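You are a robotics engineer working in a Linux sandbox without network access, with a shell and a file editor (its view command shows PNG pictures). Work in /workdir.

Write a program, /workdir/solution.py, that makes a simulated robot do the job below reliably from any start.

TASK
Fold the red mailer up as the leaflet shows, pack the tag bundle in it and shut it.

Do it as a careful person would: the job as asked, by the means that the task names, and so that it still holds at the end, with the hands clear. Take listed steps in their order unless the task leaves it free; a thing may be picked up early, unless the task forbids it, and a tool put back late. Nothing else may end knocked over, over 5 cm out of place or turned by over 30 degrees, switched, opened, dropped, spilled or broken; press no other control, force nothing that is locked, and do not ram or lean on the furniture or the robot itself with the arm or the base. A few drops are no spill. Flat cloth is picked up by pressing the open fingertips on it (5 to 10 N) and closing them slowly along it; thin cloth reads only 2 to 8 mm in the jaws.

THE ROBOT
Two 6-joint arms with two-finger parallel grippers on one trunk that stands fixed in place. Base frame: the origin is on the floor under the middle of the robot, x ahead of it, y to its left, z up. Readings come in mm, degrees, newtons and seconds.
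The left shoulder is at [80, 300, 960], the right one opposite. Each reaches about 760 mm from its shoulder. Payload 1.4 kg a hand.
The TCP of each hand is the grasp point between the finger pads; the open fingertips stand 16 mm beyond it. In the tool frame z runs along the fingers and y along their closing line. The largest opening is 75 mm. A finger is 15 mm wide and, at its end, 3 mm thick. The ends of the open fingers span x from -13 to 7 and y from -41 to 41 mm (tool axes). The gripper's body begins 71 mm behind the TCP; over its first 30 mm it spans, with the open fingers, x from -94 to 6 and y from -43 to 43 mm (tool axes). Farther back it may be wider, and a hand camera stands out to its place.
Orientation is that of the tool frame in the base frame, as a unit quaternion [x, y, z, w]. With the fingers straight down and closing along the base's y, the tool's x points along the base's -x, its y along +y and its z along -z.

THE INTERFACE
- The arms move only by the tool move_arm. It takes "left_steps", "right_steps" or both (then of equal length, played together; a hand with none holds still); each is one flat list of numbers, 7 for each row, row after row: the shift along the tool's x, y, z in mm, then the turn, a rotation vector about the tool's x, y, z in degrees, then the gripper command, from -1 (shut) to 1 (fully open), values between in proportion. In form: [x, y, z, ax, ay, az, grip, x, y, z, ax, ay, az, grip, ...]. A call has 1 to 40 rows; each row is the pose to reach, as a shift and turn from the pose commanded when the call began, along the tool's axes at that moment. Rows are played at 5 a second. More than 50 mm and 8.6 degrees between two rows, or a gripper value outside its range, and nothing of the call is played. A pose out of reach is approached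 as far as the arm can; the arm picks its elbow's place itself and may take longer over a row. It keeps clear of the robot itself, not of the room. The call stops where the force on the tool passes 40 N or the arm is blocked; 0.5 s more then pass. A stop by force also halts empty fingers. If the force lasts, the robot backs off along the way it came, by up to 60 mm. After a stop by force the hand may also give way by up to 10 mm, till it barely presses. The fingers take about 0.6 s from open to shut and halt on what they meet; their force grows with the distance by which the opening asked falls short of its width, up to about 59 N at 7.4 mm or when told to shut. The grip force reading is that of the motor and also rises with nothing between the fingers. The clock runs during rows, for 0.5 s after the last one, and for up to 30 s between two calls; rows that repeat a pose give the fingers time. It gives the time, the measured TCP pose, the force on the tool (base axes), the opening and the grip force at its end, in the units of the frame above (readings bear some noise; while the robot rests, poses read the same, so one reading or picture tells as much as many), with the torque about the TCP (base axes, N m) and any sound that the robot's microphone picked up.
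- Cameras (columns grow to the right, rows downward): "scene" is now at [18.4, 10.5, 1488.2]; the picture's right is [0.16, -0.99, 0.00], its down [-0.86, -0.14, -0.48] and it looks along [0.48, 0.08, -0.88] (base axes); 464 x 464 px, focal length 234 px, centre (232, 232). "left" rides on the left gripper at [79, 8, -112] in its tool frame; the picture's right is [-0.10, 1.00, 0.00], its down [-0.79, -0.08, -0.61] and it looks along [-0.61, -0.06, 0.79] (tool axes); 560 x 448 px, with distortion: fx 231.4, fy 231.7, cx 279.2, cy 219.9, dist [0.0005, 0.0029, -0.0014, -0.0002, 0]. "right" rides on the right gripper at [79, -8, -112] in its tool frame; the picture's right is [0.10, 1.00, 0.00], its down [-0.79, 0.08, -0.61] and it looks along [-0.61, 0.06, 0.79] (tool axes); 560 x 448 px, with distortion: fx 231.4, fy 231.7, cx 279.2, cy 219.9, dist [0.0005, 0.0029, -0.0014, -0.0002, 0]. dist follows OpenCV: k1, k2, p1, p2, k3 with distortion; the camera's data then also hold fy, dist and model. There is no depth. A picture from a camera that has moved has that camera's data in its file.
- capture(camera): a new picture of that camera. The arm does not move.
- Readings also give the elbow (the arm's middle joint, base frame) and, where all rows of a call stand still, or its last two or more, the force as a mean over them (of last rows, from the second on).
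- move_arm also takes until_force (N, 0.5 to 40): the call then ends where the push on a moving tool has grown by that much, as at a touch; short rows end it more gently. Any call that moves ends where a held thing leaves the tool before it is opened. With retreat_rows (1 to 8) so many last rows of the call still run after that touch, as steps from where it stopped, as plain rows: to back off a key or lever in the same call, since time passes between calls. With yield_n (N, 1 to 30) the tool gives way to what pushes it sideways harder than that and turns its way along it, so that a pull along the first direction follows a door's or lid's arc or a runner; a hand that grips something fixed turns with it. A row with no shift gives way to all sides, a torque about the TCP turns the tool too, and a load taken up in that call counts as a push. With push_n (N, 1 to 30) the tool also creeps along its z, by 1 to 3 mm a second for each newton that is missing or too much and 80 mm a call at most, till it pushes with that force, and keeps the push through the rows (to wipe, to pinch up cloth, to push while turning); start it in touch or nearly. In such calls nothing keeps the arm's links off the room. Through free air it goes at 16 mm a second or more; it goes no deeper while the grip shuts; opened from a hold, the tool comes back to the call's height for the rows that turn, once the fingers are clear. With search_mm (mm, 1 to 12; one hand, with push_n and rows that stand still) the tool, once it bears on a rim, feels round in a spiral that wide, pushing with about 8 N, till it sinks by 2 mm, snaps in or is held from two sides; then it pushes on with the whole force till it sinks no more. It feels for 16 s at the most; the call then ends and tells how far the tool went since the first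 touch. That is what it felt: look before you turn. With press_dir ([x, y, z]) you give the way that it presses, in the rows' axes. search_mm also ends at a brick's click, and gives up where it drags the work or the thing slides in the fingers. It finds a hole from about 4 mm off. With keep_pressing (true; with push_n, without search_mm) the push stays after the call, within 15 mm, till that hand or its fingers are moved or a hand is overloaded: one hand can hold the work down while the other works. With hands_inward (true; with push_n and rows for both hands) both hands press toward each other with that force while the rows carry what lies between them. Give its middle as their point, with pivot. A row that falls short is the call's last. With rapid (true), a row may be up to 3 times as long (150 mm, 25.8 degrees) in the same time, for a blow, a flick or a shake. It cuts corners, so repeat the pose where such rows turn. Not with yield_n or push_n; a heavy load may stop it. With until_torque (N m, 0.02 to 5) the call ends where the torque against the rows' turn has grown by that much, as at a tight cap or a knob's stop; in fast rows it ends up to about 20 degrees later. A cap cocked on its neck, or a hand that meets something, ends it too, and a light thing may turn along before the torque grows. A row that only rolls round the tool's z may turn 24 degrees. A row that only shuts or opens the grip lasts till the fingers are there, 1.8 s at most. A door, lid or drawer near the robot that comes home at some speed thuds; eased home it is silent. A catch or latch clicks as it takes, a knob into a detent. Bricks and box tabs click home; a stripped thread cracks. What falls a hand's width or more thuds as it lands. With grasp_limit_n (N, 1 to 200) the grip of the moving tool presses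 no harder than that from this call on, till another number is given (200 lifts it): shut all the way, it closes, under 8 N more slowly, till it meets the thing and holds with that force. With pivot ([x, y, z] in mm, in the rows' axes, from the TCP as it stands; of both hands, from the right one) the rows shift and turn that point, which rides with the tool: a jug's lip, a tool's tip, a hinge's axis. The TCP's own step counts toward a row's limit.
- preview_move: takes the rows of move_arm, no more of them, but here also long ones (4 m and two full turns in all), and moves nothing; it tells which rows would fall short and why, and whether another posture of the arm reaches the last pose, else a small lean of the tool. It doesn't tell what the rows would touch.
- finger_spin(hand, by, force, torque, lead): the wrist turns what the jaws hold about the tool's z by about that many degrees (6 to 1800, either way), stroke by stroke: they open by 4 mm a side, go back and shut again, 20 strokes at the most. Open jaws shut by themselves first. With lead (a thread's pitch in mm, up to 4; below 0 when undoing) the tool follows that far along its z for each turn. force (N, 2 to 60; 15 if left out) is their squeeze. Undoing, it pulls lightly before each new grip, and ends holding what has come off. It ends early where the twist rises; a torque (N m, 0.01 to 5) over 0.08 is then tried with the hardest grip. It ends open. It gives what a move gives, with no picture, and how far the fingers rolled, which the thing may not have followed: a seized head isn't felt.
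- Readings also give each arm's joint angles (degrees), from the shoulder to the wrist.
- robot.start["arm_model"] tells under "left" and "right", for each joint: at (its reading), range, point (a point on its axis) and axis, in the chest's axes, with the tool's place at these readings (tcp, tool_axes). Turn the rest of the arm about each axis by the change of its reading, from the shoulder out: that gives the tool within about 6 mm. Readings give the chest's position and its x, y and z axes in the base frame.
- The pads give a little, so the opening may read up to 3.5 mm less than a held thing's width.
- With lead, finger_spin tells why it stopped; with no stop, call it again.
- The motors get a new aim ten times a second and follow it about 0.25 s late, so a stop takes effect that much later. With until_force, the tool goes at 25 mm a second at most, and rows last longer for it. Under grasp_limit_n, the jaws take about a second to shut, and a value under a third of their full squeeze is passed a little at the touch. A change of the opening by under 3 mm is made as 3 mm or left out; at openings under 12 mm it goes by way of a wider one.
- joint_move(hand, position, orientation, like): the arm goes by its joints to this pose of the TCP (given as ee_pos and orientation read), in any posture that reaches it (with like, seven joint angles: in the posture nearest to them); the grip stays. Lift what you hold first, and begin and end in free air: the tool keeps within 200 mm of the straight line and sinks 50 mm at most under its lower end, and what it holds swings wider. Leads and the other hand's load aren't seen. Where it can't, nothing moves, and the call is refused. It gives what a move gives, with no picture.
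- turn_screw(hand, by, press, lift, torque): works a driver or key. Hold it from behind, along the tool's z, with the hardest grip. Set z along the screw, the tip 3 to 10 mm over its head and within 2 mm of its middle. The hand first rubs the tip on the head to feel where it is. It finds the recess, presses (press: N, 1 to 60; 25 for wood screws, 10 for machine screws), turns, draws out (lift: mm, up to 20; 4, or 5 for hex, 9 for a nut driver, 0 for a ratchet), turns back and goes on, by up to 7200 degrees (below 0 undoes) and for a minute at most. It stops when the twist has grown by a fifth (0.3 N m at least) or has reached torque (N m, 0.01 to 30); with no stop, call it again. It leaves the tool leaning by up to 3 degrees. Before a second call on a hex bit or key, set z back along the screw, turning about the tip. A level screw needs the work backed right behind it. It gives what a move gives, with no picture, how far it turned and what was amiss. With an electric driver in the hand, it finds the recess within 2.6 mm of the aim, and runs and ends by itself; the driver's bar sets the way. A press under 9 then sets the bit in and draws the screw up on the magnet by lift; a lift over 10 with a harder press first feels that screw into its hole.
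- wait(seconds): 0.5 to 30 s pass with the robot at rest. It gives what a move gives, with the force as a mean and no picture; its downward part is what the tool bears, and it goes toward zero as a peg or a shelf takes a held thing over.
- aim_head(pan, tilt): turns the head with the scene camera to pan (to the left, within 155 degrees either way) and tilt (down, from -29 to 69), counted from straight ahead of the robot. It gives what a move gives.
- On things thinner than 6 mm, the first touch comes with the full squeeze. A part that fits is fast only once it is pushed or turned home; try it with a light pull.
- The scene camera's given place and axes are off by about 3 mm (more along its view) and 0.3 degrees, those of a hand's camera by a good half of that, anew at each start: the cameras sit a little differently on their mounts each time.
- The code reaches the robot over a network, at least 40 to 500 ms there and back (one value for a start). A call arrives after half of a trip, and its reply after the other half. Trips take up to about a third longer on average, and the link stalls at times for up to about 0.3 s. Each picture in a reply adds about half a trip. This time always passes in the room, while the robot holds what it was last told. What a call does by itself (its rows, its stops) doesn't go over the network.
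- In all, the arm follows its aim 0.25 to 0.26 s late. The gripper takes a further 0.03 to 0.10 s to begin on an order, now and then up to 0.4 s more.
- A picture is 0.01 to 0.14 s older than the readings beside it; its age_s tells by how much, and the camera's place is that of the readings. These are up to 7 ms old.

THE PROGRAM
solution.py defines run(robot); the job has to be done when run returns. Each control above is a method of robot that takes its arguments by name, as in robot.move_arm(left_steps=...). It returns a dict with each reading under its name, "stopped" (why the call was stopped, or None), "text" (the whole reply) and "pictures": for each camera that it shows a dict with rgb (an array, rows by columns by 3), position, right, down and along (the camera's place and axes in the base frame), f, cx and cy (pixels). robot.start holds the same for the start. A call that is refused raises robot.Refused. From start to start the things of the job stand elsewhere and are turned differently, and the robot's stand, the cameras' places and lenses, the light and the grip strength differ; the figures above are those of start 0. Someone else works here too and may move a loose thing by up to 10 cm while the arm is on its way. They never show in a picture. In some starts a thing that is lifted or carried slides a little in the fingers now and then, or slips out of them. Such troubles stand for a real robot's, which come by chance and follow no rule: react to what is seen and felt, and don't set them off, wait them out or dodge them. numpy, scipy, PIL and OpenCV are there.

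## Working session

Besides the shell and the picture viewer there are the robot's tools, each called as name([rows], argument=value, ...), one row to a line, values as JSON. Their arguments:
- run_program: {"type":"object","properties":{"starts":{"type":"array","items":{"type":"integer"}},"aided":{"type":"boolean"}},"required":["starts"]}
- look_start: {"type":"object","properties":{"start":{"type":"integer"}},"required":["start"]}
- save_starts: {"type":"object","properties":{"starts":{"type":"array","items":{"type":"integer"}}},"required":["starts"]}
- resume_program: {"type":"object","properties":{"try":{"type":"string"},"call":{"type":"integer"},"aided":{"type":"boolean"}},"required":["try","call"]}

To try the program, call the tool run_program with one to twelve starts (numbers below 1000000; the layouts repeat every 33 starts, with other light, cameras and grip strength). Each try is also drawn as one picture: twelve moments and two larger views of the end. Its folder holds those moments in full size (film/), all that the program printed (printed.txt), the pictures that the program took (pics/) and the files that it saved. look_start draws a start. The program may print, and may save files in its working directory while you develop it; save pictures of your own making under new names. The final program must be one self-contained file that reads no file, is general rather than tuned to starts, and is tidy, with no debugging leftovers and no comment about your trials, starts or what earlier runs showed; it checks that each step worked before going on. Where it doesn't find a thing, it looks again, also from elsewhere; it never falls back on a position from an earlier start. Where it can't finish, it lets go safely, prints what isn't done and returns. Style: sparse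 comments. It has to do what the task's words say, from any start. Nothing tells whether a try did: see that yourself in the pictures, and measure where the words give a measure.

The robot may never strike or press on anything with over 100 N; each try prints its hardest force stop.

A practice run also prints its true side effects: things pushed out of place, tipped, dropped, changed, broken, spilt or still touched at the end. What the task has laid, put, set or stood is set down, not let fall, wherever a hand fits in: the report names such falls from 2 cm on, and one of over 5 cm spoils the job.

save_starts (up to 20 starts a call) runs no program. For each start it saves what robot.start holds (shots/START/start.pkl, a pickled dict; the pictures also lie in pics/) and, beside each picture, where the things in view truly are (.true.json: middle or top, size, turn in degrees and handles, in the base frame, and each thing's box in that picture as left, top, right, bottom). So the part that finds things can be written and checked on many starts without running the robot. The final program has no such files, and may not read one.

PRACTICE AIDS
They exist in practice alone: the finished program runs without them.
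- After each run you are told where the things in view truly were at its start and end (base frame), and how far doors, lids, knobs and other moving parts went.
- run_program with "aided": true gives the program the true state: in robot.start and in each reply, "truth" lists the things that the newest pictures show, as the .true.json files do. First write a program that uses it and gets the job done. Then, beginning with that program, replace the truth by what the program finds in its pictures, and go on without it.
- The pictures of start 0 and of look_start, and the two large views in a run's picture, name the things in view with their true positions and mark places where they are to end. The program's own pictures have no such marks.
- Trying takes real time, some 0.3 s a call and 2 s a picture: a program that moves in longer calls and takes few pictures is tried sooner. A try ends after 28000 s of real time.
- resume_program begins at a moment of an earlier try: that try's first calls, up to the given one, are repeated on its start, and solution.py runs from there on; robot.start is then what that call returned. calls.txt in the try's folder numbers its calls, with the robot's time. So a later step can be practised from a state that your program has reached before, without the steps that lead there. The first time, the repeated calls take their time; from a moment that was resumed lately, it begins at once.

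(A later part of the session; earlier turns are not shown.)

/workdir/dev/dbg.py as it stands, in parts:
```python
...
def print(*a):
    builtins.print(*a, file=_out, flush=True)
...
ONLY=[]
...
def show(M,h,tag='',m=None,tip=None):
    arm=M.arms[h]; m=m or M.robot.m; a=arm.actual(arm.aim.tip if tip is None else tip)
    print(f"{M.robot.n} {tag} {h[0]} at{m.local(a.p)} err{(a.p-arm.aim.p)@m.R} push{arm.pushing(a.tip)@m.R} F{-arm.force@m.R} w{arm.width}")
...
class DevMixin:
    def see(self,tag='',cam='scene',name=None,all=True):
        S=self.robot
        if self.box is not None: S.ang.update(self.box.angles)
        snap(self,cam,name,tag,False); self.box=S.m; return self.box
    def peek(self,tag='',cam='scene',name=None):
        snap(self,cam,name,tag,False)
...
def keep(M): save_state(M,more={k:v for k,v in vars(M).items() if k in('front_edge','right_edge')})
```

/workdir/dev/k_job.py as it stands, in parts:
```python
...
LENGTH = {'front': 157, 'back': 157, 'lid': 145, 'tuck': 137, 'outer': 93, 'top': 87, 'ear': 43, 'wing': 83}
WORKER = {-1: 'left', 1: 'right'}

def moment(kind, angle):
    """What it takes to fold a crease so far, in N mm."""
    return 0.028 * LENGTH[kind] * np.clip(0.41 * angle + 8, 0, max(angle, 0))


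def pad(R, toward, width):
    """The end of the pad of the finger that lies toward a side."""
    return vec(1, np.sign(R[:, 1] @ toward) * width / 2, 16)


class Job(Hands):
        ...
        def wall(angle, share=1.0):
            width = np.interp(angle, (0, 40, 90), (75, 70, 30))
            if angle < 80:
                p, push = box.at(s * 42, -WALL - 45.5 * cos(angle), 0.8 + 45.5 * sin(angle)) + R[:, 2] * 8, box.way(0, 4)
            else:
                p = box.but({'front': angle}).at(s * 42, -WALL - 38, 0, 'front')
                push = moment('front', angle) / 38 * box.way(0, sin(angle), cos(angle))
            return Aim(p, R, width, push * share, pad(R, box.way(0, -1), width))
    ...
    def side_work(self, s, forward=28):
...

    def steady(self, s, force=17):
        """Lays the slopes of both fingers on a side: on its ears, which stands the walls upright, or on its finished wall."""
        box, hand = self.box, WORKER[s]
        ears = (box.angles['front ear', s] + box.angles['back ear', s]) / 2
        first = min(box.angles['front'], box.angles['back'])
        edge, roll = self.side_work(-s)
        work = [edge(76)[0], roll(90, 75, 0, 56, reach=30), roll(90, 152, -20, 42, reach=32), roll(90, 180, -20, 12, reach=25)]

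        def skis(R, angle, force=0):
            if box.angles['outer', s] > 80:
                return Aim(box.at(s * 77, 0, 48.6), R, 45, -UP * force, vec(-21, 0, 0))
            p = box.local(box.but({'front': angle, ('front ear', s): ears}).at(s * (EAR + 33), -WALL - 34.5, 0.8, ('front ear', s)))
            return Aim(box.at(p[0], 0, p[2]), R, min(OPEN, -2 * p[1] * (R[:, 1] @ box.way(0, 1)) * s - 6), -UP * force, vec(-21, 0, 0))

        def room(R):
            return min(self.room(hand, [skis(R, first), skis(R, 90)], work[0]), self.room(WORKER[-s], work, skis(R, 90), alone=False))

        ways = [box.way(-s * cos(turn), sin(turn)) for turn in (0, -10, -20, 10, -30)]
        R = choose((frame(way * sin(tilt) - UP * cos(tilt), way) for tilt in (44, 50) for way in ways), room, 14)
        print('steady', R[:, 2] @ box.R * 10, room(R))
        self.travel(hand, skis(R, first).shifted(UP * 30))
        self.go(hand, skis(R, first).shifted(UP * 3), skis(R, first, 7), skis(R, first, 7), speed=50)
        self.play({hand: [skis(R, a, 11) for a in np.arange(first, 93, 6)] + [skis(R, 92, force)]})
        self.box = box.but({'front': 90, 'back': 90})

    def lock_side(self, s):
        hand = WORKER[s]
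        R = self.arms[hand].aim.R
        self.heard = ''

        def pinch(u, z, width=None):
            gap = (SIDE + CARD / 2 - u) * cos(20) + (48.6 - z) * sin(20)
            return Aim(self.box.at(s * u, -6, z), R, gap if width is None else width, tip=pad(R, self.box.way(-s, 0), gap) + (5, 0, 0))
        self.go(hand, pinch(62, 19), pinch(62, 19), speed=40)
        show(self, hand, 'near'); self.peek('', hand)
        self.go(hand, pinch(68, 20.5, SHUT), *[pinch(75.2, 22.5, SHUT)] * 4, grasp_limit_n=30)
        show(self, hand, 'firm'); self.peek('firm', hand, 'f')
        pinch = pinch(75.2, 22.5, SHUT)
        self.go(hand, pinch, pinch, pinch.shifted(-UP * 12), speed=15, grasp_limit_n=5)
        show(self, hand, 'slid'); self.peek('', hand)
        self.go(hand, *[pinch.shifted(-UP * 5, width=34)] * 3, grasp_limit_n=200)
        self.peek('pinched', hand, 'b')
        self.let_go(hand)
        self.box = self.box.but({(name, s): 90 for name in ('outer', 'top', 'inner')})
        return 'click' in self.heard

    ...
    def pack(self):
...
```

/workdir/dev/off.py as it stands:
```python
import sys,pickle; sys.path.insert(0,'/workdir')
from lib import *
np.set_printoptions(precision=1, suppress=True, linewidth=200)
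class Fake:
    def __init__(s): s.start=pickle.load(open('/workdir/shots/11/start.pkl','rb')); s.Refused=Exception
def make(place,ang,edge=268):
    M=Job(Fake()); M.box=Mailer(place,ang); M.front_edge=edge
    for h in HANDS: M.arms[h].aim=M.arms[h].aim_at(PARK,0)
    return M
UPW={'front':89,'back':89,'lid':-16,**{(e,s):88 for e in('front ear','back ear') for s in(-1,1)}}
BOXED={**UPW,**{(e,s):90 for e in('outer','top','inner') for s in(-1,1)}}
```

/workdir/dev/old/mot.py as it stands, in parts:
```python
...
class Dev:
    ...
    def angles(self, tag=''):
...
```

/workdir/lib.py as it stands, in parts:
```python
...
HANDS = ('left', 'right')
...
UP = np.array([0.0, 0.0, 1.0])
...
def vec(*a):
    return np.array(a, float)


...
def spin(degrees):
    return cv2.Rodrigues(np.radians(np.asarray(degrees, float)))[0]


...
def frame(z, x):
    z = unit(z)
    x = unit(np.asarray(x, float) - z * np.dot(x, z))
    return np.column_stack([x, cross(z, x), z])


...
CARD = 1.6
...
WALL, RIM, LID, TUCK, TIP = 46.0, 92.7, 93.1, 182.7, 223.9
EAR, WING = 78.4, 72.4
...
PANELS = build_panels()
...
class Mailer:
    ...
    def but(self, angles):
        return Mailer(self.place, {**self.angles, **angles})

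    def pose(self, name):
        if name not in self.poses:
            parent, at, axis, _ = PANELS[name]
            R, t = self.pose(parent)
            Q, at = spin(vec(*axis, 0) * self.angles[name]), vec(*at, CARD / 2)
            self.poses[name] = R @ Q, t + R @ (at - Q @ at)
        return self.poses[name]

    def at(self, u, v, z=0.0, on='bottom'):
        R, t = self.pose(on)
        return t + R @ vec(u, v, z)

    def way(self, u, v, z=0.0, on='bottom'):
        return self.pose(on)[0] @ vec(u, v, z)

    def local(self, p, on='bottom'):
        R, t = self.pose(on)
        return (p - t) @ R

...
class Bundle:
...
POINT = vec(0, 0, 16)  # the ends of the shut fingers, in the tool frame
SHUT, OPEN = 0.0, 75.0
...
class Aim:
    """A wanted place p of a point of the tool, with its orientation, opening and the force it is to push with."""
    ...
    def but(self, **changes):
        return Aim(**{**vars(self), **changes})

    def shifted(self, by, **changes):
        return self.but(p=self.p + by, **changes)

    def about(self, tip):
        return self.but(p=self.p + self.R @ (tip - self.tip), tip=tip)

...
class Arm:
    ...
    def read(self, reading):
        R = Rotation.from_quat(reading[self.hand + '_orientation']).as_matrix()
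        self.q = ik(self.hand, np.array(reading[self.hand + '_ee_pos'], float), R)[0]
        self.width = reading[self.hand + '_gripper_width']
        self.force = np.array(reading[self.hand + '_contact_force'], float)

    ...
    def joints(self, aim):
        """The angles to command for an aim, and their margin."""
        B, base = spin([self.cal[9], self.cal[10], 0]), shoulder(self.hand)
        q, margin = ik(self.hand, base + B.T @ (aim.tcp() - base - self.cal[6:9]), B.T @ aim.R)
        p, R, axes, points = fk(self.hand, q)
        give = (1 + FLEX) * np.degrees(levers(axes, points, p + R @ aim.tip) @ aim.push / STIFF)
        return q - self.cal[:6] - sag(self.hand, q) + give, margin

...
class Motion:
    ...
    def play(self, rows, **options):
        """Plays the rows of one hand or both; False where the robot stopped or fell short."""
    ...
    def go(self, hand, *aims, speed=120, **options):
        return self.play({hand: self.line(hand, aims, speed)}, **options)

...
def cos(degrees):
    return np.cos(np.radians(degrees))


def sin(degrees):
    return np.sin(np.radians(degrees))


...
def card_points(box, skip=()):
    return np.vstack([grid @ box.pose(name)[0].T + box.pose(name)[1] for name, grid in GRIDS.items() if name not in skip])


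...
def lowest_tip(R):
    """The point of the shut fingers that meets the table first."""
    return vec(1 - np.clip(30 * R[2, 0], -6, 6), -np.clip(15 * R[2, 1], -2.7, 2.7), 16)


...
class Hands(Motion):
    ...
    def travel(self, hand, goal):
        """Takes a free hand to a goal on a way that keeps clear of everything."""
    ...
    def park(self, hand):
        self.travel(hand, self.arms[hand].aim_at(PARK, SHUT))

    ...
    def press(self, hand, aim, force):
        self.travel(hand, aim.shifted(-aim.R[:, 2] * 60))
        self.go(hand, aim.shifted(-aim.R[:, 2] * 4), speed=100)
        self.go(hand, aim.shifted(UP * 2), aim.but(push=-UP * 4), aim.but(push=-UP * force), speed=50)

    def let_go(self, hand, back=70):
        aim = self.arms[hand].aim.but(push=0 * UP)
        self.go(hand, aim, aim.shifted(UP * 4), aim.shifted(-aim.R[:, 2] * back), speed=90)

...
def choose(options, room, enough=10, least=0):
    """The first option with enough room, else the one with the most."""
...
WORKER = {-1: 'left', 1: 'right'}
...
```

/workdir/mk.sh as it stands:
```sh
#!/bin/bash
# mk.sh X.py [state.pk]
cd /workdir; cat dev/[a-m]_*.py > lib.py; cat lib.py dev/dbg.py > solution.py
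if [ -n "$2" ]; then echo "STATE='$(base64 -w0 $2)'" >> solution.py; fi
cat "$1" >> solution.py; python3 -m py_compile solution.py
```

View /workdir/runs/057_start11/film.png

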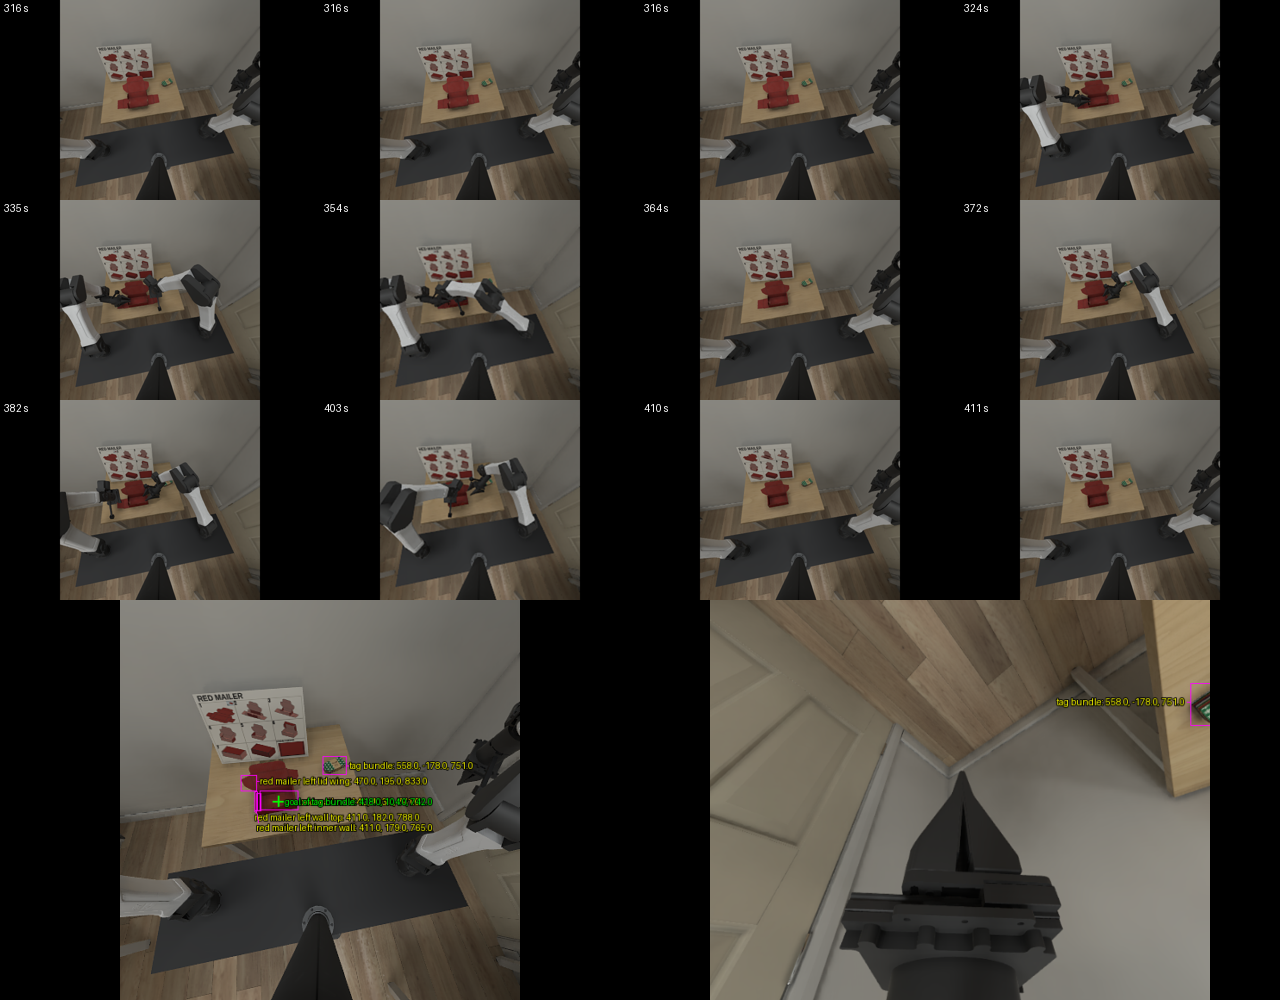

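```bash
cd /workdir && cat > /tmp/t.py <<'E'
exec(open('/workdir/dev/off.py').read())
for x,y in ((410,100),(410,40),(410,0),(450,40),(450,0),(380,0)):
  for s in (1,-1):
   for lid in (-16,0):
    M=make((x,y,-90),{**BOXED,'lid':lid},x-55); box=M.box; h=WORKER[s]
    out=[]
    for flip in (1,-1):
     for beta in (30,45,60,75):
      m=[]
      for w,lean in ((0,10),(60,0),(110,-10),(160,-5)):
        bent=box.but({('wing',s):w}); p=bent.at(s*(WING+28),LID+55,0,('wing',s))
        L=box.pose('lid')[0]
        R=L@spin([0,s*lean,0])@frame((-s*sin(beta),-cos(beta),0),(-s*flip,0,0))
        m.append(M.arms[h].joints(Aim(p,R))[1])
      out.append(round(min(m)))
    print(x,y,s,lid,out)
print('tuck pinch tilt 0..90')
for x,y in ((410,100),(410,40),(410,0),(450,40),(450,0),(380,0)):
  for h in HANDS:
    M=make((x,y,-90),BOXED,x-55); box=M.box
    for flip in (1,-1):
      m=[]
      for a,t in ((0,0),(-10,40),(-15,75),(-15,90),(-15,105)):
        b=box.but({'lid':a,'tuck':t}); R=frame(b.way(0,-1,0,'tuck'),b.way(flip,0)); m.append(round(M.arms[h].joints(Aim(b.at(0,TUCK+10,0,'tuck'),R))[1]))
      for tilt in (0,20,35,50):
        m.append(round(M.arms[h].joints(Aim(box.at(0,-40,65),frame(box.way(0,sin(tilt),-cos(tilt)),box.way(flip,0))))[1]))
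      print(x,y,h,flip,m)
E
python3 /tmp/t.py
```

```text
410 100 1 -16 [-15, -20, -31, -51, -10, 2, 15, 10]
410 100 1 0 [-17, -20, -27, -42, 25, 37, 29, 14]
410 100 -1 -16 [-3, -6, -14, -32, -6, -11, -21, -48]
410 100 -1 0 [15, 19, 9, -13, 24, 15, 1, -24]
410 40 1 -16 [-7, -10, -19, -40, -11, 5, 11, 9]
410 40 1 0 [-9, -10, -17, -34, 33, 39, 28, 13]
410 40 -1 -16 [2, 2, -2, -17, -4, -3, -8, -27]
410 40 -1 0 [4, 5, 3, -12, 30, 26, 15, -7]
410 0 1 -16 [-1, -2, -8, -28, -4, 1, 1, -12]
410 0 1 0 [-3, -3, -8, -25, 32, 33, 26, 9]
410 0 -1 -16 [-1, -2, -9, -29, -4, 1, 1, -13]
410 0 -1 0 [-3, -3, -8, -25, 32, 33, 26, 9]
450 40 1 -16 [-12, -10, -16, -38, -20, -12, -10, -16]
450 40 1 0 [-7, -8, -15, -32, 18, 25, 28, 13]
450 40 -1 -16 [-17, -19, -23, -35, -17, -19, -25, -40]
450 40 -1 0 [5, 6, 3, -11, 22, 21, 14, -9]
450 0 1 -16 [-15, -15, -17, -26, -15, -15, -18, -30]
450 0 1 0 [-1, -1, -6, -23, 23, 26, 24, 8]
450 0 -1 -16 [-15, -15, -17, -27, -15, -15, -18, -30]
450 0 -1 0 [-1, -1, -7, -24, 23, 26, 24, 8]
380 0 1 -16 [-2, -3, -10, -30, 7, 11, 11, -2]
380 0 1 0 [-5, -4, -9, -26, 37, 35, 27, 10]
380 0 -1 -16 [-2, -3, -10, -30, 7, 11, 10, -2]
380 0 -1 0 [-5, -5, -10, -27, 37, 35, 27, 10]
tuck pinch tilt 0..90
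410 100 left 1 [7, 5, 10, 17, -18, 1, -3, -4, -3]
410 100 left -1 [8, 55, 48, 34, -4, 39, 58, 46, 36]
410 100 right 1 [-46, -6, 32, 30, 25, -8, 16, 31, 43]
410 100 right -1 [-17, -16, -8, 5, 13, -21, -26, -27, -26]
410 40 left 1 [0, -3, 4, 13, -9, -7, -11, -13, -12]
410 40 left -1 [-10, 46, 48, 39, 5, 33, 57, 60, 47]
410 40 right 1 [-26, 17, 43, 33, 18, 16, 42, 58, 44]
410 40 right -1 [-8, -11, -3, 8, 4, -16, -20, -22, -21]
410 0 left 1 [-4, -7, 0, 10, -3, -12, -16, -18, -17]
410 0 left -1 [-13, 32, 45, 36, 12, 28, 51, 59, 45]
410 0 right 1 [-13, 32, 45, 36, 11, 28, 51, 59, 45]
410 0 right -1 [-4, -7, 0, 11, -3, -12, -16, -18, -17]
450 40 left 1 [0, 0, 7, 15, -3, -4, -7, -8, -6]
450 40 left -1 [-17, 33, 51, 43, 9, 28, 54, 62, 50]
450 40 right 1 [-40, 5, 46, 37, 22, 3, 32, 51, 46]
450 40 right -1 [-15, -8, 0, 11, 8, -12, -16, -17, -15]
450 0 left 1 [-10, -4, 3, 13, 3, -8, -12, -13, -11]
450 0 left -1 [-28, 20, 48, 40, 16, 17, 47, 61, 48]
450 0 right 1 [-28, 20, 48, 40, 15, 17, 47, 61, 48]
450 0 right -1 [-10, -4, 4, 13, 2, -8, -12, -13, -11]
380 0 left 1 [-6, -10, -3, 8, -6, -14, -20, -22, -22]
380 0 left -1 [-10, 41, 43, 33, 9, 31, 52, 58, 44]
380 0 right 1 [-10, 41, 43, 33, 9, 31, 52, 58, 43]
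380 0 right -1 [-6, -10, -3, 8, -6, -14, -20, -22, -22]
```

```bash
cd /workdir && python3 - <<'E'
s=open('dev/k_job.py').read()
s+='''

    def pin(self, s, force=22):
        """Holds the finished box down with a fingertip on the top of a side wall."""
        box, hand = self.box, WORKER[s]

        def options():
            for forward in (10, 20, 30):
                for tilt in (28, 35):
                    R = box.R @ spin([0, s * tilt, 0]) @ spin([forward, 0, 0]) @ frame(-UP, (0, -1, 0))
                    yield Aim(box.at(s * 81.5, -14, 48.6), R, tip=lowest_tip(R))
        aim = choose(options(), lambda a: self.room(hand, [a], card=card_points(box, [n for n in PANELS if n not in LID_PARTS])))
        print('pin', aim.R[:, 2] @ box.R * 10, self.gaps)
        self.press(hand, aim, force)
        show(self, hand, 'pinned')

    def wing_work(self, s):
        box = self.box

        def wing(angle, lean=0, share=1.0, gap=0):
            bent = box.but({('wing', s): angle, 'lid': np.interp(angle, (0, 60), (box.angles['lid'], 0))})
            p = bent.at(s * (WING + 29), LID + 52, 0, ('wing', s))
            R = box.R @ spin([0, 0, s * lean]) @ frame((-s * sin(50), 0, -cos(50)), (s, 0, 0))
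            width = max(bent.local(p, 'lid')[2], 0) + gap
            tip = pad(R, box.way(0, -1), width + np.interp(angle, (70, 110), (5.6, 0))) + (-5, 0, 0)
            return Aim(p, R, width, share * moment('wing', angle) / 29 * box.way(-s * np.interp(angle, (0, 90, 130), (0.3, 1, 0)), 0), tip)
        return wing

    def fold_wing(self, s):
        hand, wing = WORKER[s], self.wing_work(s)
        start = wing(0, 15, 0, 12).shifted(self.box.way(0, 12))
        self.travel(hand, start.shifted(-start.R[:, 2] * 40))
        self.go(hand, start, speed=80)
        self.peek('behind', hand, 'w')
        for step in ((20, 15, 1, 10), (45, 12, 1, 10), (70, 6, 1, 10), (95, 0, 1, 5), (115, 0, 1, 0), (140, 0, 1, 0), (165, 0, 1, 0)):
            self.go(hand, wing(*step), speed=45, grasp_limit_n=20)
            show(self, hand, step[0]); self.peek('', hand, 'w' if step[0] in (70, 115, 165) else None)
        end = wing(165).about(POINT)
        loose = end.but(width=62).shifted(self.box.way(0, -22))
        self.go(hand, loose, loose.shifted(self.box.way(s * 45, 0, 30)), speed=60)
        self.box = self.box.but({('wing', s): 88, 'lid': -8})
'''
s=s.replace("WORKER = {","LID_PARTS = ('lid', 'tuck', ('wing', -1), ('wing', 1))\nWORKER = {")
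open('dev/k_job.py','w').write(s)
E
cat > dev/x1.py <<'E'
def main(M,S):
    ONLY[:]='lid tuck Lw Rw front back'.split()
    M.box=M.box.but({'lid':-16}); M.see(); M.bundle=Bundle([558,-178,108]); M.pack(); M.park('right'); M.see(); M.bundle=Bundle([*S.bundle['centre'][:2],S.bundle['yaw']]); print(S.bundle); keep(M)
    for s in (1,-1):
        M.pin(-s); M.fold_wing(s); M.let_go(WORKER[-s]); M.park(WORKER[-s]); M.park(WORKER[s]); M.see(); keep(M)
E
./mk.sh dev/x1.py runs/057_start11/state53.pk
```

```text
(no output)
```

resume_program(try="057_start11", call=209, aided=true)

```text
start 11: the program ran to its end; ended at 478 s after 39 calls; force stops 0; side effects: none; picture: runs/058_start11/film.png
truly, at the start (base frame, mm): red mailer middle [410.0, -9.0, 741.0], turned -77.0 degrees; tag bundle middle [531.0, -178.0, 751.0], turned 91.0 degrees; red mailer inside top [414.0, -8.0, 742.0], turned -77.0 degrees; red mailer left front ear middle [323.0, 72.0, 741.0], turned to -0.0 degrees (shut 90.0, open 0.0); red mailer left wall top middle [382.0, 118.0, 741.0], turned to -0.0 degrees (shut 90.0, open 0.0); red mailer left outer wall middle [388.0, 93.0, 741.0], turned to -0.0 degrees (shut 90.0, open 0.0); red mailer left inner wall middle [376.0, 143.0, 741.0], turned to 0.0 degrees (shut 90.0, open 0.0); red mailer front wall middle [343.0, -24.0, 741.0], turned to 0.0 degrees (shut 90.0, open 0.0); red mailer left back ear middle [455.0, 101.0, 741.0], turned to 0.0 degrees (shut 90.0, open 0.0); red mailer back wall middle [478.0, 6.0, 741.0], turned to -0.0 degrees (shut 90.0, open 0.0); red mailer left lid wing middle [527.0, 109.0, 741.0], turned to 0.0 degrees (shut 90.0, open 0.0); red mailer right front ear middle [365.0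, -119.0, 741.0], turned to -0.0 degrees (shut 90.0, open 0.0); red mailer lid middle [545.0, 21.0, 741.0], turned to -0.0 degrees (shut 90.0, open 0.0); red mailer right outer wall middle [433.0, -111.0, 741.0], turned to -0.0 degrees (shut 90.0, open 0.0); red mailer right back ear middle [498.0, -90.0, 741.0], turned to 0.0 degrees (shut 90.0, open 0.0); red mailer right wall top middle [439.0, -136.0, 741.0], turned to -0.0 degrees (shut 90.0, open 0.0)
truly, at the end (base frame, mm): red mailer middle [373.0, 105.0, 741.0], turned -113.0 degrees; tag bundle middle [371.0, 103.0, 753.0], turned -113.0 degrees; red mailer inside top [377.0, 104.0, 742.0], turned -113.0 degrees; red mailer right front ear middle [318.0, 44.0, 763.0], turned to 89.4 degrees (shut 90.0, open 0.0); red mailer right outer wall middle [341.0, 31.0, 765.0], turned to 89.4 degrees (shut 90.0, open 0.0); red mailer right wall top middle [342.0, 33.0, 788.0], turned to 94.0 degrees (shut 90.0, open 0.0); red mailer right lid wing middle [388.0, 1.0, 833.0], turned to -0.1 degrees (shut 90.0, open 0.0); red mailer front wall middle [331.0, 123.0, 764.0], turned to 89.4 degrees (shut 90.0, open 0.0); red mailer back wall middle [415.0, 87.0, 765.0], turned to 90.5 degrees (shut 90.0, open 0.0); red mailer lid middle [423.0, 84.0, 832.0], turned to -11.3 degrees (shut 90.0, open 0.0); red mailer tuck flap middle [434.0, 79.0, 896.0], turned to 0.8 degrees (shut 90.0, open 0.0); red mailer left inner wall middle [403.0, 175.0, 765.0], turned to 91.9 degrees (shut 90.0, open 0.0); red mailer left wall top middle [404.0, 178.0, 788.0], turned to 87.2 degrees (shut 90.0, open 0.0); red mailer left outer wall middle [405.0, 180.0, 765.0], turned to 89.4 degrees (shut 90.0, open 0.0); red mailer left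 back ear middle [429.0, 167.0, 763.0], turned to 89.4 degrees (shut 90.0, open 0.0); red mailer left lid wing middle [459.0, 166.0, 834.0], turned to -1.1 degrees (shut 90.0, open 0.0)
truly, parts that move: red mailer left front ear turns from 90 (shut) to 0 (open) degrees: -0 at the start, -0 to 90 on the way, 89.4 at the end; red mailer left wall top turns from 90 (shut) to 0 (open) degrees: -0 at the start, -0 to 102.8 on the way, 87.2 at the end; red mailer left outer wall turns from 90 (shut) to 0 (open) degrees: -0 at the start, -0 to 90.5 on the way, 89.4 at the end; red mailer left inner wall turns from 90 (shut) to 0 (open) degrees: 0 at the start, 0 to 110.2 on the way, 91.9 at the end; red mailer front wall turns from 90 (shut) to 0 (open) degrees: 0 at the start, 0 to 91 on the way, 89.4 at the end; red mailer left back ear turns from 90 (shut) to 0 (open) degrees: 0 at the start, 0 to 90 on the way, 89.4 at the end; red mailer back wall turns from 90 (shut) to 0 (open) degrees: -0 at the start, -0 to 90.5 on the way, 90.5 at the end; red mailer left lid wing turns from 90 (shut) to 0 (open) degrees: 0 at the start, -2.7 to 0.1 on the way, -1.1 at the end
```

```bash
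cd /workdir && ./o | cut -c1-170;  python3 sheet.py last '0*w' -c 4 -s 0.7
```

```text
runs/058_start11
      [413.9 103.4 -87.9]  
     over [413.7 103.5 -88.1]  front=90 back=89 lid=-14 tuck=1
5 grasped r at[289.7 135.1   3.3] err[-0.2 -0.9 -1.7] push[ 0.5 -1.   0.2] F[ 3.3 -9.  -1.5] w54.4
6 carried r at[-3.5 -3.5 67.4] err[ 0.4 -1.7  0.8] push[-0.5  0.1 -1.8] F[ 1.8 -2.   0.9] w54.4
     over [413.7 103.5 -88.1]  front=90 back=89 lid=-14 tuck=1
      [413.9 104.6 -87.9]  
{'name': 'tag bundle', 'centre': [414.0, 102.0, 753.0], 'size': [105.0, 55.0, 22.0], 'yaw': -87.0, 'tilt': 0, 'foot_top_z': [742.0, 764.0]}
STATE 11
pin [ 4.6  1.7 -8.7] [ 55.1 605.6 596.3 480.8 108.6 212.1  99.   15.  154.1]
14 pinned l at[-102.4  -21.3   30.9] err[-20.9  -7.3 -17.7] push[-0.8 -0.1 -1.3] F[ 0.3  0.1 -1.4] w0.0
     behind [414.3 104.8 -87.6]  front=89 back=89 lid=-17 tuck=1
18 20 r at[98.1 61.6 97.9] err[ 0.8 -0.  -2.7] push[ 0.6 -0.1  1.5] F[-0.1 -1.7  1.1] w20.5
      [408.4 105.6 -91.6]  front=89 back=90 lid=-10 tuck=1 Rw=2
20 45 r at[ 89.3  57.  100.9] err[-0.8 -0.  -0.7] push[0.4 0.1 0.4] F[ 0.7 -6.9  0.4] w30.2
      [401.6 107.6 -95.5]  front=89 back=90 lid=-8 tuck=1 Rw=2
22 70 r at[ 75.8  56.9 101.2] err[-3.2 -1.5  0.6] push[1.2 0.9 0.7] F[ 2.3 -5.4  1. ] w37.4
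      [394.5 110.  -99.6]  front=89 back=90 lid=-7 tuck=1 Rw=2
24 95 r at[ 65.7  58.4 102.9] err[-4.2 -3.3  2.2] push[0.1 0.4 0.9] F[ 2.7 -5.2  1.7] w34.6
      [ 389.8  115.5 -101.4]  front=89 back=90 lid=-6 tuck=1 Rw=2
26 115 r at[ 60.3  61.3 102. ] err[-1.1 -2.2  1.3] push[-0.7 -0.3 -1.1] F[-2.4  0.7  0.4] w27.7
      [ 388.8  117.7 -101.7]  front=89 back=90 lid=-7 tuck=1 Lw=-1 Rw=2
28 140 r at[59.1 66.5 99.7] err[ 6.1 -1.4 -0.7] push[-4.4 -0.5 -4.7] F[-7.3  4.3 -1.4] w19.8
      [ 389.1  120.3 -101.2]  front=89 back=90 lid=-7 tuck=1 Lw=-1 Rw=2
30 165 r at[55.6 72.7 99.4] err[ 7.4 -3.2 -0.7] push[-5.4 -0.3 -5.9] F[-10.    5.3  -2.5] w10.8
      [ 390.   122.3 -100.1]  front=89 back=90 lid=-8 Lw=-3 Rw=2
      [ 373.1  104.9 -113.1]  front=89 Lw=-1
STATE 36
pin [-4.6  1.7 -8.7] [ 47.2 423.2 322.3 267.3  27.2 131.6  99.   11.7 231.2]
39 pinned r at[134.1 -22.1  17.6] err[ 52.5  -8.4 -31. ] push[ 0.1  0.1 -3.1] F[0.8 0.2 0.3] w0.0
Traceback (most recent call last):
  File "solution.py", line 1162, in run
    main(M,S)
    ~~~~^^^^^
  File "solution.py", line 1171, in main
    M.pin(-s); M.fold_wing(s); M.let_go(WORKER[-s]); M.park(WORKER[-s]); M.park(WORKER[s]); M.see(); keep(M)
               ~~~~~~~~~~~^^^
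  File "solution.py", line 1037, in fold_wing
    self.travel(hand, start.shifted(-start.R[:, 2] * 40))
    ~~~~~~~~~~~^^^^^^^^^^^^^^^^^^^^^^^^^^^^^^^^^^^^^^^^^^
  File "solution.py", line 650, in travel
    return self.play({hand: best[1]})
           ~~~~~~~~~^^^^^^^^^^^^^^^^^
  File "solution.py", line 427, in play
    raise Trouble(f"the {hand} arm doesn't reach")
<run_path>.Trouble: the left arm doesn't reach

[-35.7 204.9 212.5 173.4 138.2 269.2 116.3  22.4   3. ]
```

```bash
cd /workdir && python3 - <<'E'
s=open('dev/k_job.py').read()
a=s.index("    def pin(self, s"); b=s.index("    def wing_work")
s=s[:a]+s[b:]
s=s.replace("""    def steady(self, s, force=17):""","""    def steady(self, s, work, force=17):""")
s=s.replace("""        edge, roll = self.side_work(-s)
        work = [edge(76)[0], roll(90, 75, 0, 56, reach=30), roll(90, 152, -20, 42, reach=32), roll(90, 180, -20, 12, reach=25)]
""","")
s=s.replace("return Aim(box.at(s * 77, 0, 48.6), R, 45, -UP * force, vec(-21, 0, 0))","return Aim(box.at(s * 77, -12, 48.6), R, 26, -UP * force, vec(-21, 0, 0))")
s=s.replace("""    def lock_side(self, s):""","""    def side_poses(self, s):
        edge, roll = self.side_work(s)
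        return [edge(76)[0], roll(90, 75, 0, 56, reach=30), roll(90, 152, -20, 42, reach=32), roll(90, 180, -20, 12, reach=25)]

    def lock_side(self, s):""")
open('dev/k_job.py','w').write(s)
E
cat > dev/x1.py <<'E'
def main(M,S):
    ONLY[:]='lid tuck Lw Rw front back'.split()
    M.box=M.box.but({'lid':-16}); M.see()
    for s in (1,-1):
        wing=M.wing_work(s); M.steady(-s,[wing(0,15),wing(90),wing(165)]); M.see('',WORKER[s]); M.fold_wing(s); M.let_go(WORKER[-s]); M.park(WORKER[-s]); M.park(WORKER[s]); M.see(); keep(M)
E
./mk.sh dev/x1.py runs/058_start11/state11.pk
```

```text
(no output)
```

resume_program(try="058_start11", call=220, aided=true)

```text
start 11: the program ran to its end; ended at 481 s after 31 calls; force stops 0; side effects: none; picture: runs/059_start11/film.png
truly, at the start (base frame, mm): red mailer middle [410.0, -9.0, 741.0], turned -77.0 degrees; tag bundle middle [531.0, -178.0, 751.0], turned 91.0 degrees; red mailer inside top [414.0, -8.0, 742.0], turned -77.0 degrees; red mailer left front ear middle [323.0, 72.0, 741.0], turned to -0.0 degrees (shut 90.0, open 0.0); red mailer left wall top middle [382.0, 118.0, 741.0], turned to -0.0 degrees (shut 90.0, open 0.0); red mailer left outer wall middle [388.0, 93.0, 741.0], turned to -0.0 degrees (shut 90.0, open 0.0); red mailer left inner wall middle [376.0, 143.0, 741.0], turned to 0.0 degrees (shut 90.0, open 0.0); red mailer front wall middle [343.0, -24.0, 741.0], turned to 0.0 degrees (shut 90.0, open 0.0); red mailer left back ear middle [455.0, 101.0, 741.0], turned to 0.0 degrees (shut 90.0, open 0.0); red mailer back wall middle [478.0, 6.0, 741.0], turned to -0.0 degrees (shut 90.0, open 0.0); red mailer left lid wing middle [527.0, 109.0, 741.0], turned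 to 0.0 degrees (shut 90.0, open 0.0); red mailer right front ear middle [365.0, -119.0, 741.0], turned to -0.0 degrees (shut 90.0, open 0.0); red mailer lid middle [545.0, 21.0, 741.0], turned to -0.0 degrees (shut 90.0, open 0.0); red mailer right outer wall middle [433.0, -111.0, 741.0], turned to -0.0 degrees (shut 90.0, open 0.0); red mailer right back ear middle [498.0, -90.0, 741.0], turned to 0.0 degrees (shut 90.0, open 0.0); red mailer right wall top middle [439.0, -136.0, 741.0], turned to -0.0 degrees (shut 90.0, open 0.0)
truly, at the end (base frame, mm): red mailer middle [367.0, 151.0, 741.0], turned -116.0 degrees; tag bundle middle [367.0, 143.0, 753.0], turned -114.0 degrees; red mailer inside top [370.0, 149.0, 742.0], turned -116.0 degrees; red mailer right outer wall middle [331.0, 78.0, 765.0], turned to 89.4 degrees (shut 90.0, open 0.0); red mailer right inner wall middle [334.0, 82.0, 765.0], turned to 85.2 degrees (shut 90.0, open 0.0); red mailer right wall top middle [332.0, 80.0, 788.0], turned to 93.9 degrees (shut 90.0, open 0.0); red mailer right lid wing middle [365.0, 52.0, 834.0], turned to 0.3 degrees (shut 90.0, open 0.0); red mailer back wall middle [408.0, 131.0, 765.0], turned to 90.8 degrees (shut 90.0, open 0.0); red mailer lid middle [404.0, 132.0, 833.0], turned to 4.0 degrees (shut 90.0, open 0.0); red mailer front wall middle [325.0, 171.0, 764.0], turned to 89.5 degrees (shut 90.0, open 0.0); red mailer tuck flap middle [399.0, 135.0, 898.0], turned to 1.1 degrees (shut 90.0, open 0.0); red mailer left inner wall middle [400.0, 219.0, 765.0], turned to 86.2 degrees (shut 90.0, open 0.0); red mailer left wall top middle [401.0, 221.0, 788.0], turned to 92.9 degrees (shut 90.0, open 0.0); red mailer left outer wall middle [402.0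, 223.0, 765.0], turned to 89.4 degrees (shut 90.0, open 0.0); red mailer left front ear middle [377.0, 233.0, 763.0], turned to 89.4 degrees (shut 90.0, open 0.0); red mailer left lid wing middle [443.0, 213.0, 834.0], turned to -1.5 degrees (shut 90.0, open 0.0)
truly, parts that move: red mailer left front ear turns from 90 (shut) to 0 (open) degrees: -0 at the start, -0 to 90.2 on the way, 89.4 at the end; red mailer left wall top turns from 90 (shut) to 0 (open) degrees: -0 at the start, -0 to 93.6 on the way, 92.9 at the end; red mailer left outer wall turns from 90 (shut) to 0 (open) degrees: -0 at the start, -0 to 90.6 on the way, 89.4 at the end; red mailer left inner wall turns from 90 (shut) to 0 (open) degrees: 0 at the start, 0 to 91.9 on the way, 86.2 at the end; red mailer front wall turns from 90 (shut) to 0 (open) degrees: 0 at the start, 0 to 90.2 on the way, 89.5 at the end; red mailer left back ear turns from 90 (shut) to 0 (open) degrees: 0 at the start, 0 to 0 on the way, 0 at the end; red mailer back wall turns from 90 (shut) to 0 (open) degrees: -0 at the start, -0 to 91.6 on the way, 90.8 at the end; red mailer left lid wing turns from 90 (shut) to 0 (open) degrees: 0 at the start, -10 to 0.1 on the way, -1.5 at the end
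```

```bash
cd /workdir && ./o | cut -c1-170;  python3 sheet.py last '0*w' -c 4 -s 0.7
```

```text
runs/059_start11
      [413.9 104.8 -87.9]  
steady [ 6.9  0.  -7.2] 29.554394091702974
      [414.3 104.9 -87.6]  front=89 back=89 lid=-17 tuck=1
     behind [414.6 104.7 -87.5]  front=89 back=89 lid=-17 tuck=1
9 20 r at[100.5  47.7  97.7] err[ 0.8 -0.3 -3. ] push[ 0.8 -0.4  1.3] F[ 0.8 -9.4  0.2] w20.2
      [414.8 104.7 -87.6]  front=89 back=90 lid=-2 tuck=1 Rw=4
11 45 r at[92.5 32.8 99.9] err[-0.9  2.1 -1.5] push[ 0.6 -0.5  1.6] F[ 1.1 -8.7  1.6] w30.6
      [414.7 104.7 -87.4]  front=89 back=91 lid=10 tuck=1 Rw=7
13 70 r at[81.3 26.  99.9] err[-1.6  6.  -0.3] push[-0.  -1.3  1.4] F[ 0.4 -8.4  0.5] w37.4
      [414.7 104.7 -87.5]  front=89 back=91 lid=17 tuck=1 Lw=-4 Rw=11
15 95 r at[ 68.6  28.7 101.3] err[-1.7 10.4  1. ] push[-0.5 -2.2  1.5] F[-1.5 -1.1  0.8] w34.6
      [414.5 104.6 -87.6]  front=89 back=92 lid=19 tuck=1 Lw=-10 Rw=5
17 115 r at[ 60.5  30.4 101.3] err[0.  9.5 1. ] push[-0.3 -2.6 -0.1] F[-0.7 -6.2 -0.3] w27.0
      [414.3 104.5 -87.7]  front=89 back=92 lid=19 tuck=1 Lw=-10 Rw=3
19 140 r at[ 51.7  32.4 101.7] err[1.5 4.2 1.5] push[-1.9 -0.4 -1.7] F[-3.6  5.2 -0.4] w19.8
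      [414.3 104.5 -87.7]  front=89 back=92 lid=17 tuck=1 Lw=-5 Rw=6
21 165 r at[ 45.7  40.  101.1] err[1.6 0.9 1.1] push[-1.7 -0.3 -2.6] F[ 2.1 -2.5 -2.3] w8.6
      [414.4 104.5 -87.6]  front=89 back=92 lid=13 tuck=1 Lw=-2 Rw=2
      [ 396.   104.6 -100.7]  front=89 tuck=1 Lw=-2
STATE 27
steady [-6.6 -3.8 -6.4] 13.210061850738768
      [ 366.8  150.5 -115.8]  front=90 back=91 lid=4 tuck=1 Lw=-2
Traceback (most recent call last):
  File "solution.py", line 1150, in run
    main(M,S)
    ~~~~^^^^^
  File "solution.py", line 1159, in main
    wing=M.wing_work(s); M.steady(-s,[wing(0,15),wing(90),wing(165)]); M.see('',WORKER[s]); M.fold_wing(s); M.let_go(WORKER[-s]); M.park(WORKER[-s]); M.park(WORKER[s]); M
                                                                                            ~~~~~~~~~~~^^^
  File "solution.py", line 1025, in fold_wing
    self.travel(hand, start.shifted(-start.R[:, 2] * 40))
    ~~~~~~~~~~~^^^^^^^^^^^^^^^^^^^^^^^^^^^^^^^^^^^^^^^^^^
  File "solution.py", line 650, in travel
    return self.play({hand: best[1]})
           ~~~~~~~~~^^^^^^^^^^^^^^^^^
  File "solution.py", line 427, in play
    raise Trouble(f"the {hand} arm doesn't reach")
<run_path>.Trouble: the left arm doesn't reach

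[-39.9 261.2 187.1 136.4 137.2 268.8 117.1  23.2  13.2]
```

View /workdir/v/a.png

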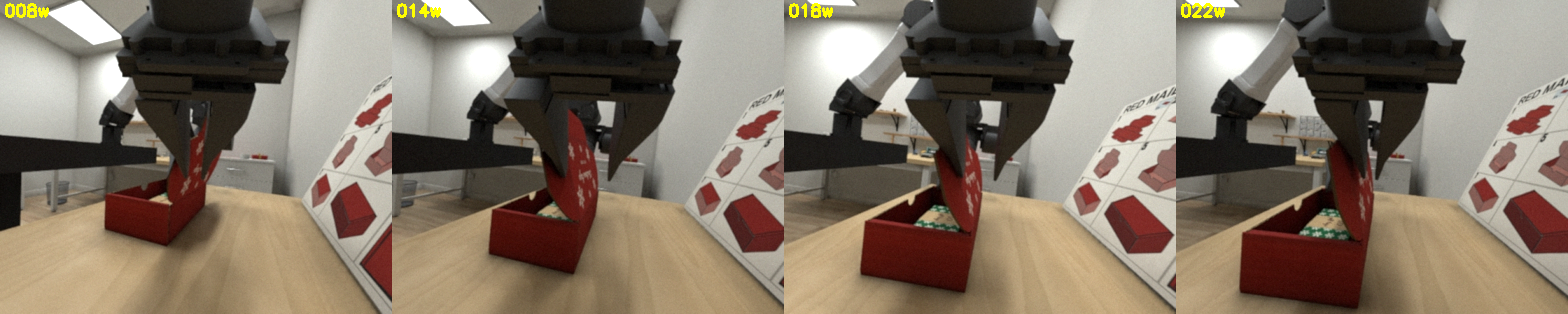

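```bash
cd /workdir && python3 - <<'E'
s=open('dev/k_job.py').read()
a=s.index("    def wing_work")
s=s[:a]+'''    def wing_work(self, s):
        box = self.box.but({'lid': 0})

        def tilted(turn):
            return box.R @ spin([0, 0, -s * turn]) @ frame((-s * sin(50), 0, -cos(50)), (s, 0, 0))

        def grip(angle, width=SHUT):
            p = box.but({('wing', s): angle}).at(s * (WING + 16), LID + 48, CARD / 2, ('wing', s))
            return Aim(p, tilted(angle), width, tip=vec(-5, 0, 16))

        def squeeze(angle, gap=0, share=1.0):
            p, R = box.but({('wing', s): angle}).at(s * (WING + 28), LID + 52, 0, ('wing', s)), tilted(0)
            width = box.local(p, 'lid')[2] + gap
            tip = pad(R, box.way(0, -1), width + np.interp(angle, (70, 110), (5.6, 0))) - (6, 0, 0)
            return Aim(p, R, width, share * box.way(-s * np.interp(angle, (60, 100, 130), (0, 3, 0)), 0), tip)
        return grip, squeeze

    def fold_wing(self, s):
        hand, (grip, squeeze), way = WORKER[s], self.wing_work(s), self.box.way
        start = grip(0, 60).shifted(way(0, 8))
        self.travel(hand, start.shifted(way(s * 45, 0, 15)))
        self.go(hand, start, grip(0, 30), *[grip(0)] * 3, speed=80, grasp_limit_n=25)
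        self.peek('gripped', hand, 'w')
        self.play({hand: [grip(a) for a in np.linspace(5, 115, 23)]})
        show(self, hand, 'turned'); self.peek('', hand, 'w')
        self.play({hand: [grip(a) for a in np.linspace(108, 60, 8)] + [grip(60, 16)] * 2})
        self.go(hand, grip(60, 16).shifted(way(s * 22, -38, 10)), speed=80)
        self.peek('released', hand, 'w')
        start = squeeze(55, 14, 0)
        self.go(hand, start.shifted(way(s * 35, -10, 5)), start.shifted(way(s * 12, 0)), speed=120)
        for step in ((70, 12), (95, 6), (115, 0), (140, 0), (165, 0)):
            self.go(hand, squeeze(*step), speed=45)
            show(self, hand, step[0]); self.peek('', hand, 'w' if step[0] in (115, 165) else None)
        loose = squeeze(165).about(POINT).but(width=62).shifted(way(0, -17))
        self.go(hand, loose, loose.shifted(way(s * 50, 0, 20)), speed=60)
        self.box = self.box.but({('wing', s): 88, 'lid': -8})
'''
open('dev/k_job.py','w').write(s)
E
cat > dev/x1.py <<'E'
def main(M,S):
    ONLY[:]='lid tuck Lw Rw back'.split()
    M.box=M.box.but({'lid':-16}); M.see()
    for s in (1,-1):
        grip,sq=M.wing_work(s); M.steady(-s,[grip(0),grip(60),grip(115),sq(165)]); M.see('',WORKER[s]); M.fold_wing(s); M.let_go(WORKER[-s]); M.park(WORKER[-s]); M.park(WORKER[s]); M.see(); keep(M)
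E
./mk.sh dev/x1.py runs/058_start11/state11.pk
cat > /tmp/t.py <<'E'
exec(open('/workdir/dev/off.py').read())
for x,y in ((414,104),(410,65),(450,65),(470,65)):
  for s in (1,-1):
    M=make((x,y,-90),BOXED,x-55); g,q=M.wing_work(s); h=WORKER[s]
    print(x,y,s,[round(M.arms[h].joints(a)[1]) for a in (g(0).shifted(M.box.way(s*45,8,15)),g(0),g(40),g(80),g(115),q(60),q(165))])
E
python3 /tmp/t.py
```

```text
414 104 1 [42, 44, 59, 60, 31, 45, 47]
414 104 -1 [17, 26, 43, 33, 48, 27, 36]
410 65 1 [40, 43, 53, 58, 41, 43, 45]
410 65 -1 [25, 35, 42, 36, 46, 36, 39]
450 65 1 [40, 42, 62, 65, 39, 42, 40]
450 65 -1 [25, 35, 52, 45, 47, 35, 39]
470 65 1 [32, 34, 68, 66, 34, 38, 30]
470 65 -1 [23, 34, 58, 50, 48, 35, 39]
```

resume_program(try="058_start11", call=220, aided=true)

```text
start 11: the program ran to its end; ended at 534 s after 57 calls; force stops 0; side effects: none; picture: runs/060_start11/film.png
truly, at the start (base frame, mm): red mailer middle [410.0, -9.0, 741.0], turned -77.0 degrees; tag bundle middle [531.0, -178.0, 751.0], turned 91.0 degrees; red mailer inside top [414.0, -8.0, 742.0], turned -77.0 degrees; red mailer left front ear middle [323.0, 72.0, 741.0], turned to -0.0 degrees (shut 90.0, open 0.0); red mailer left wall top middle [382.0, 118.0, 741.0], turned to -0.0 degrees (shut 90.0, open 0.0); red mailer left outer wall middle [388.0, 93.0, 741.0], turned to -0.0 degrees (shut 90.0, open 0.0); red mailer left inner wall middle [376.0, 143.0, 741.0], turned to 0.0 degrees (shut 90.0, open 0.0); red mailer front wall middle [343.0, -24.0, 741.0], turned to 0.0 degrees (shut 90.0, open 0.0); red mailer left back ear middle [455.0, 101.0, 741.0], turned to 0.0 degrees (shut 90.0, open 0.0); red mailer back wall middle [478.0, 6.0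, 741.0], turned to -0.0 degrees (shut 90.0, open 0.0); red mailer left lid wing middle [527.0, 109.0, 741.0], turned to 0.0 degrees (shut 90.0, open 0.0); red mailer right front ear middle [365.0, -119.0, 741.0], turned to -0.0 degrees (shut 90.0, open 0.0); red mailer lid middle [545.0, 21.0, 741.0], turned to -0.0 degrees (shut 90.0, open 0.0); red mailer right outer wall middle [433.0, -111.0, 741.0], turned to -0.0 degrees (shut 90.0, open 0.0); red mailer right back ear middle [498.0, -90.0, 741.0], turned to 0.0 degrees (shut 90.0, open 0.0); red mailer right wall top middle [439.0, -136.0, 741.0], turned to -0.0 degrees (shut 90.0, open 0.0)
truly, at the end (base frame, mm): red mailer middle [416.0, 108.0, 741.0], turned -79.0 degrees; tag bundle middle [415.0, 104.0, 753.0], turned -79.0 degrees; red mailer inside top [420.0, 108.0, 742.0], turned -79.0 degrees; red mailer left lid wing middle [442.0, 186.0, 837.0], turned to 90.5 degrees (shut 90.0, open 0.0); red mailer left wall top middle [401.0, 185.0, 788.0], turned to 94.0 degrees (shut 90.0, open 0.0); red mailer left outer wall middle [400.0, 187.0, 765.0], turned to 89.4 degrees (shut 90.0, open 0.0); red mailer left inner wall middle [401.0, 182.0, 765.0], turned to 85.1 degrees (shut 90.0, open 0.0); red mailer left back ear middle [427.0, 190.0, 763.0], turned to 89.4 degrees (shut 90.0, open 0.0); red mailer tuck flap middle [486.0, 121.0, 895.0], turned to 1.3 degrees (shut 90.0, open 0.0)
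truly, parts that move: red mailer left front ear turns from 90 (shut) to 0 (open) degrees: -0 at the start, -0 to 91.1 on the way, 89.4 at the end; red mailer left wall top turns from 90 (shut) to 0 (open) degrees: -0 at the start, -0 to 94.1 on the way, 94 at the end; red mailer left outer wall turns from 90 (shut) to 0 (open) degrees: -0 at the start, -0 to 90.7 on the way, 89.4 at the end; red mailer left inner wall turns from 90 (shut) to 0 (open) degrees: 0 at the start, 0 to 91.9 on the way, 85.1 at the end; red mailer front wall turns from 90 (shut) to 0 (open) degrees: 0 at the start, 0 to 89.5 on the way, 89.5 at the end; red mailer left back ear turns from 90 (shut) to 0 (open) degrees: 0 at the start, 0 to 90.1 on the way, 89.4 at the end; red mailer back wall turns from 90 (shut) to 0 (open) degrees: -0 at the start, -0 to 90.3 on the way, 89.2 at the end; red mailer left lid wing turns from 90 (shut) to 0 (open) degrees: 0 at the start, -2.4 to 172 on the way, 90.5 at the end
```

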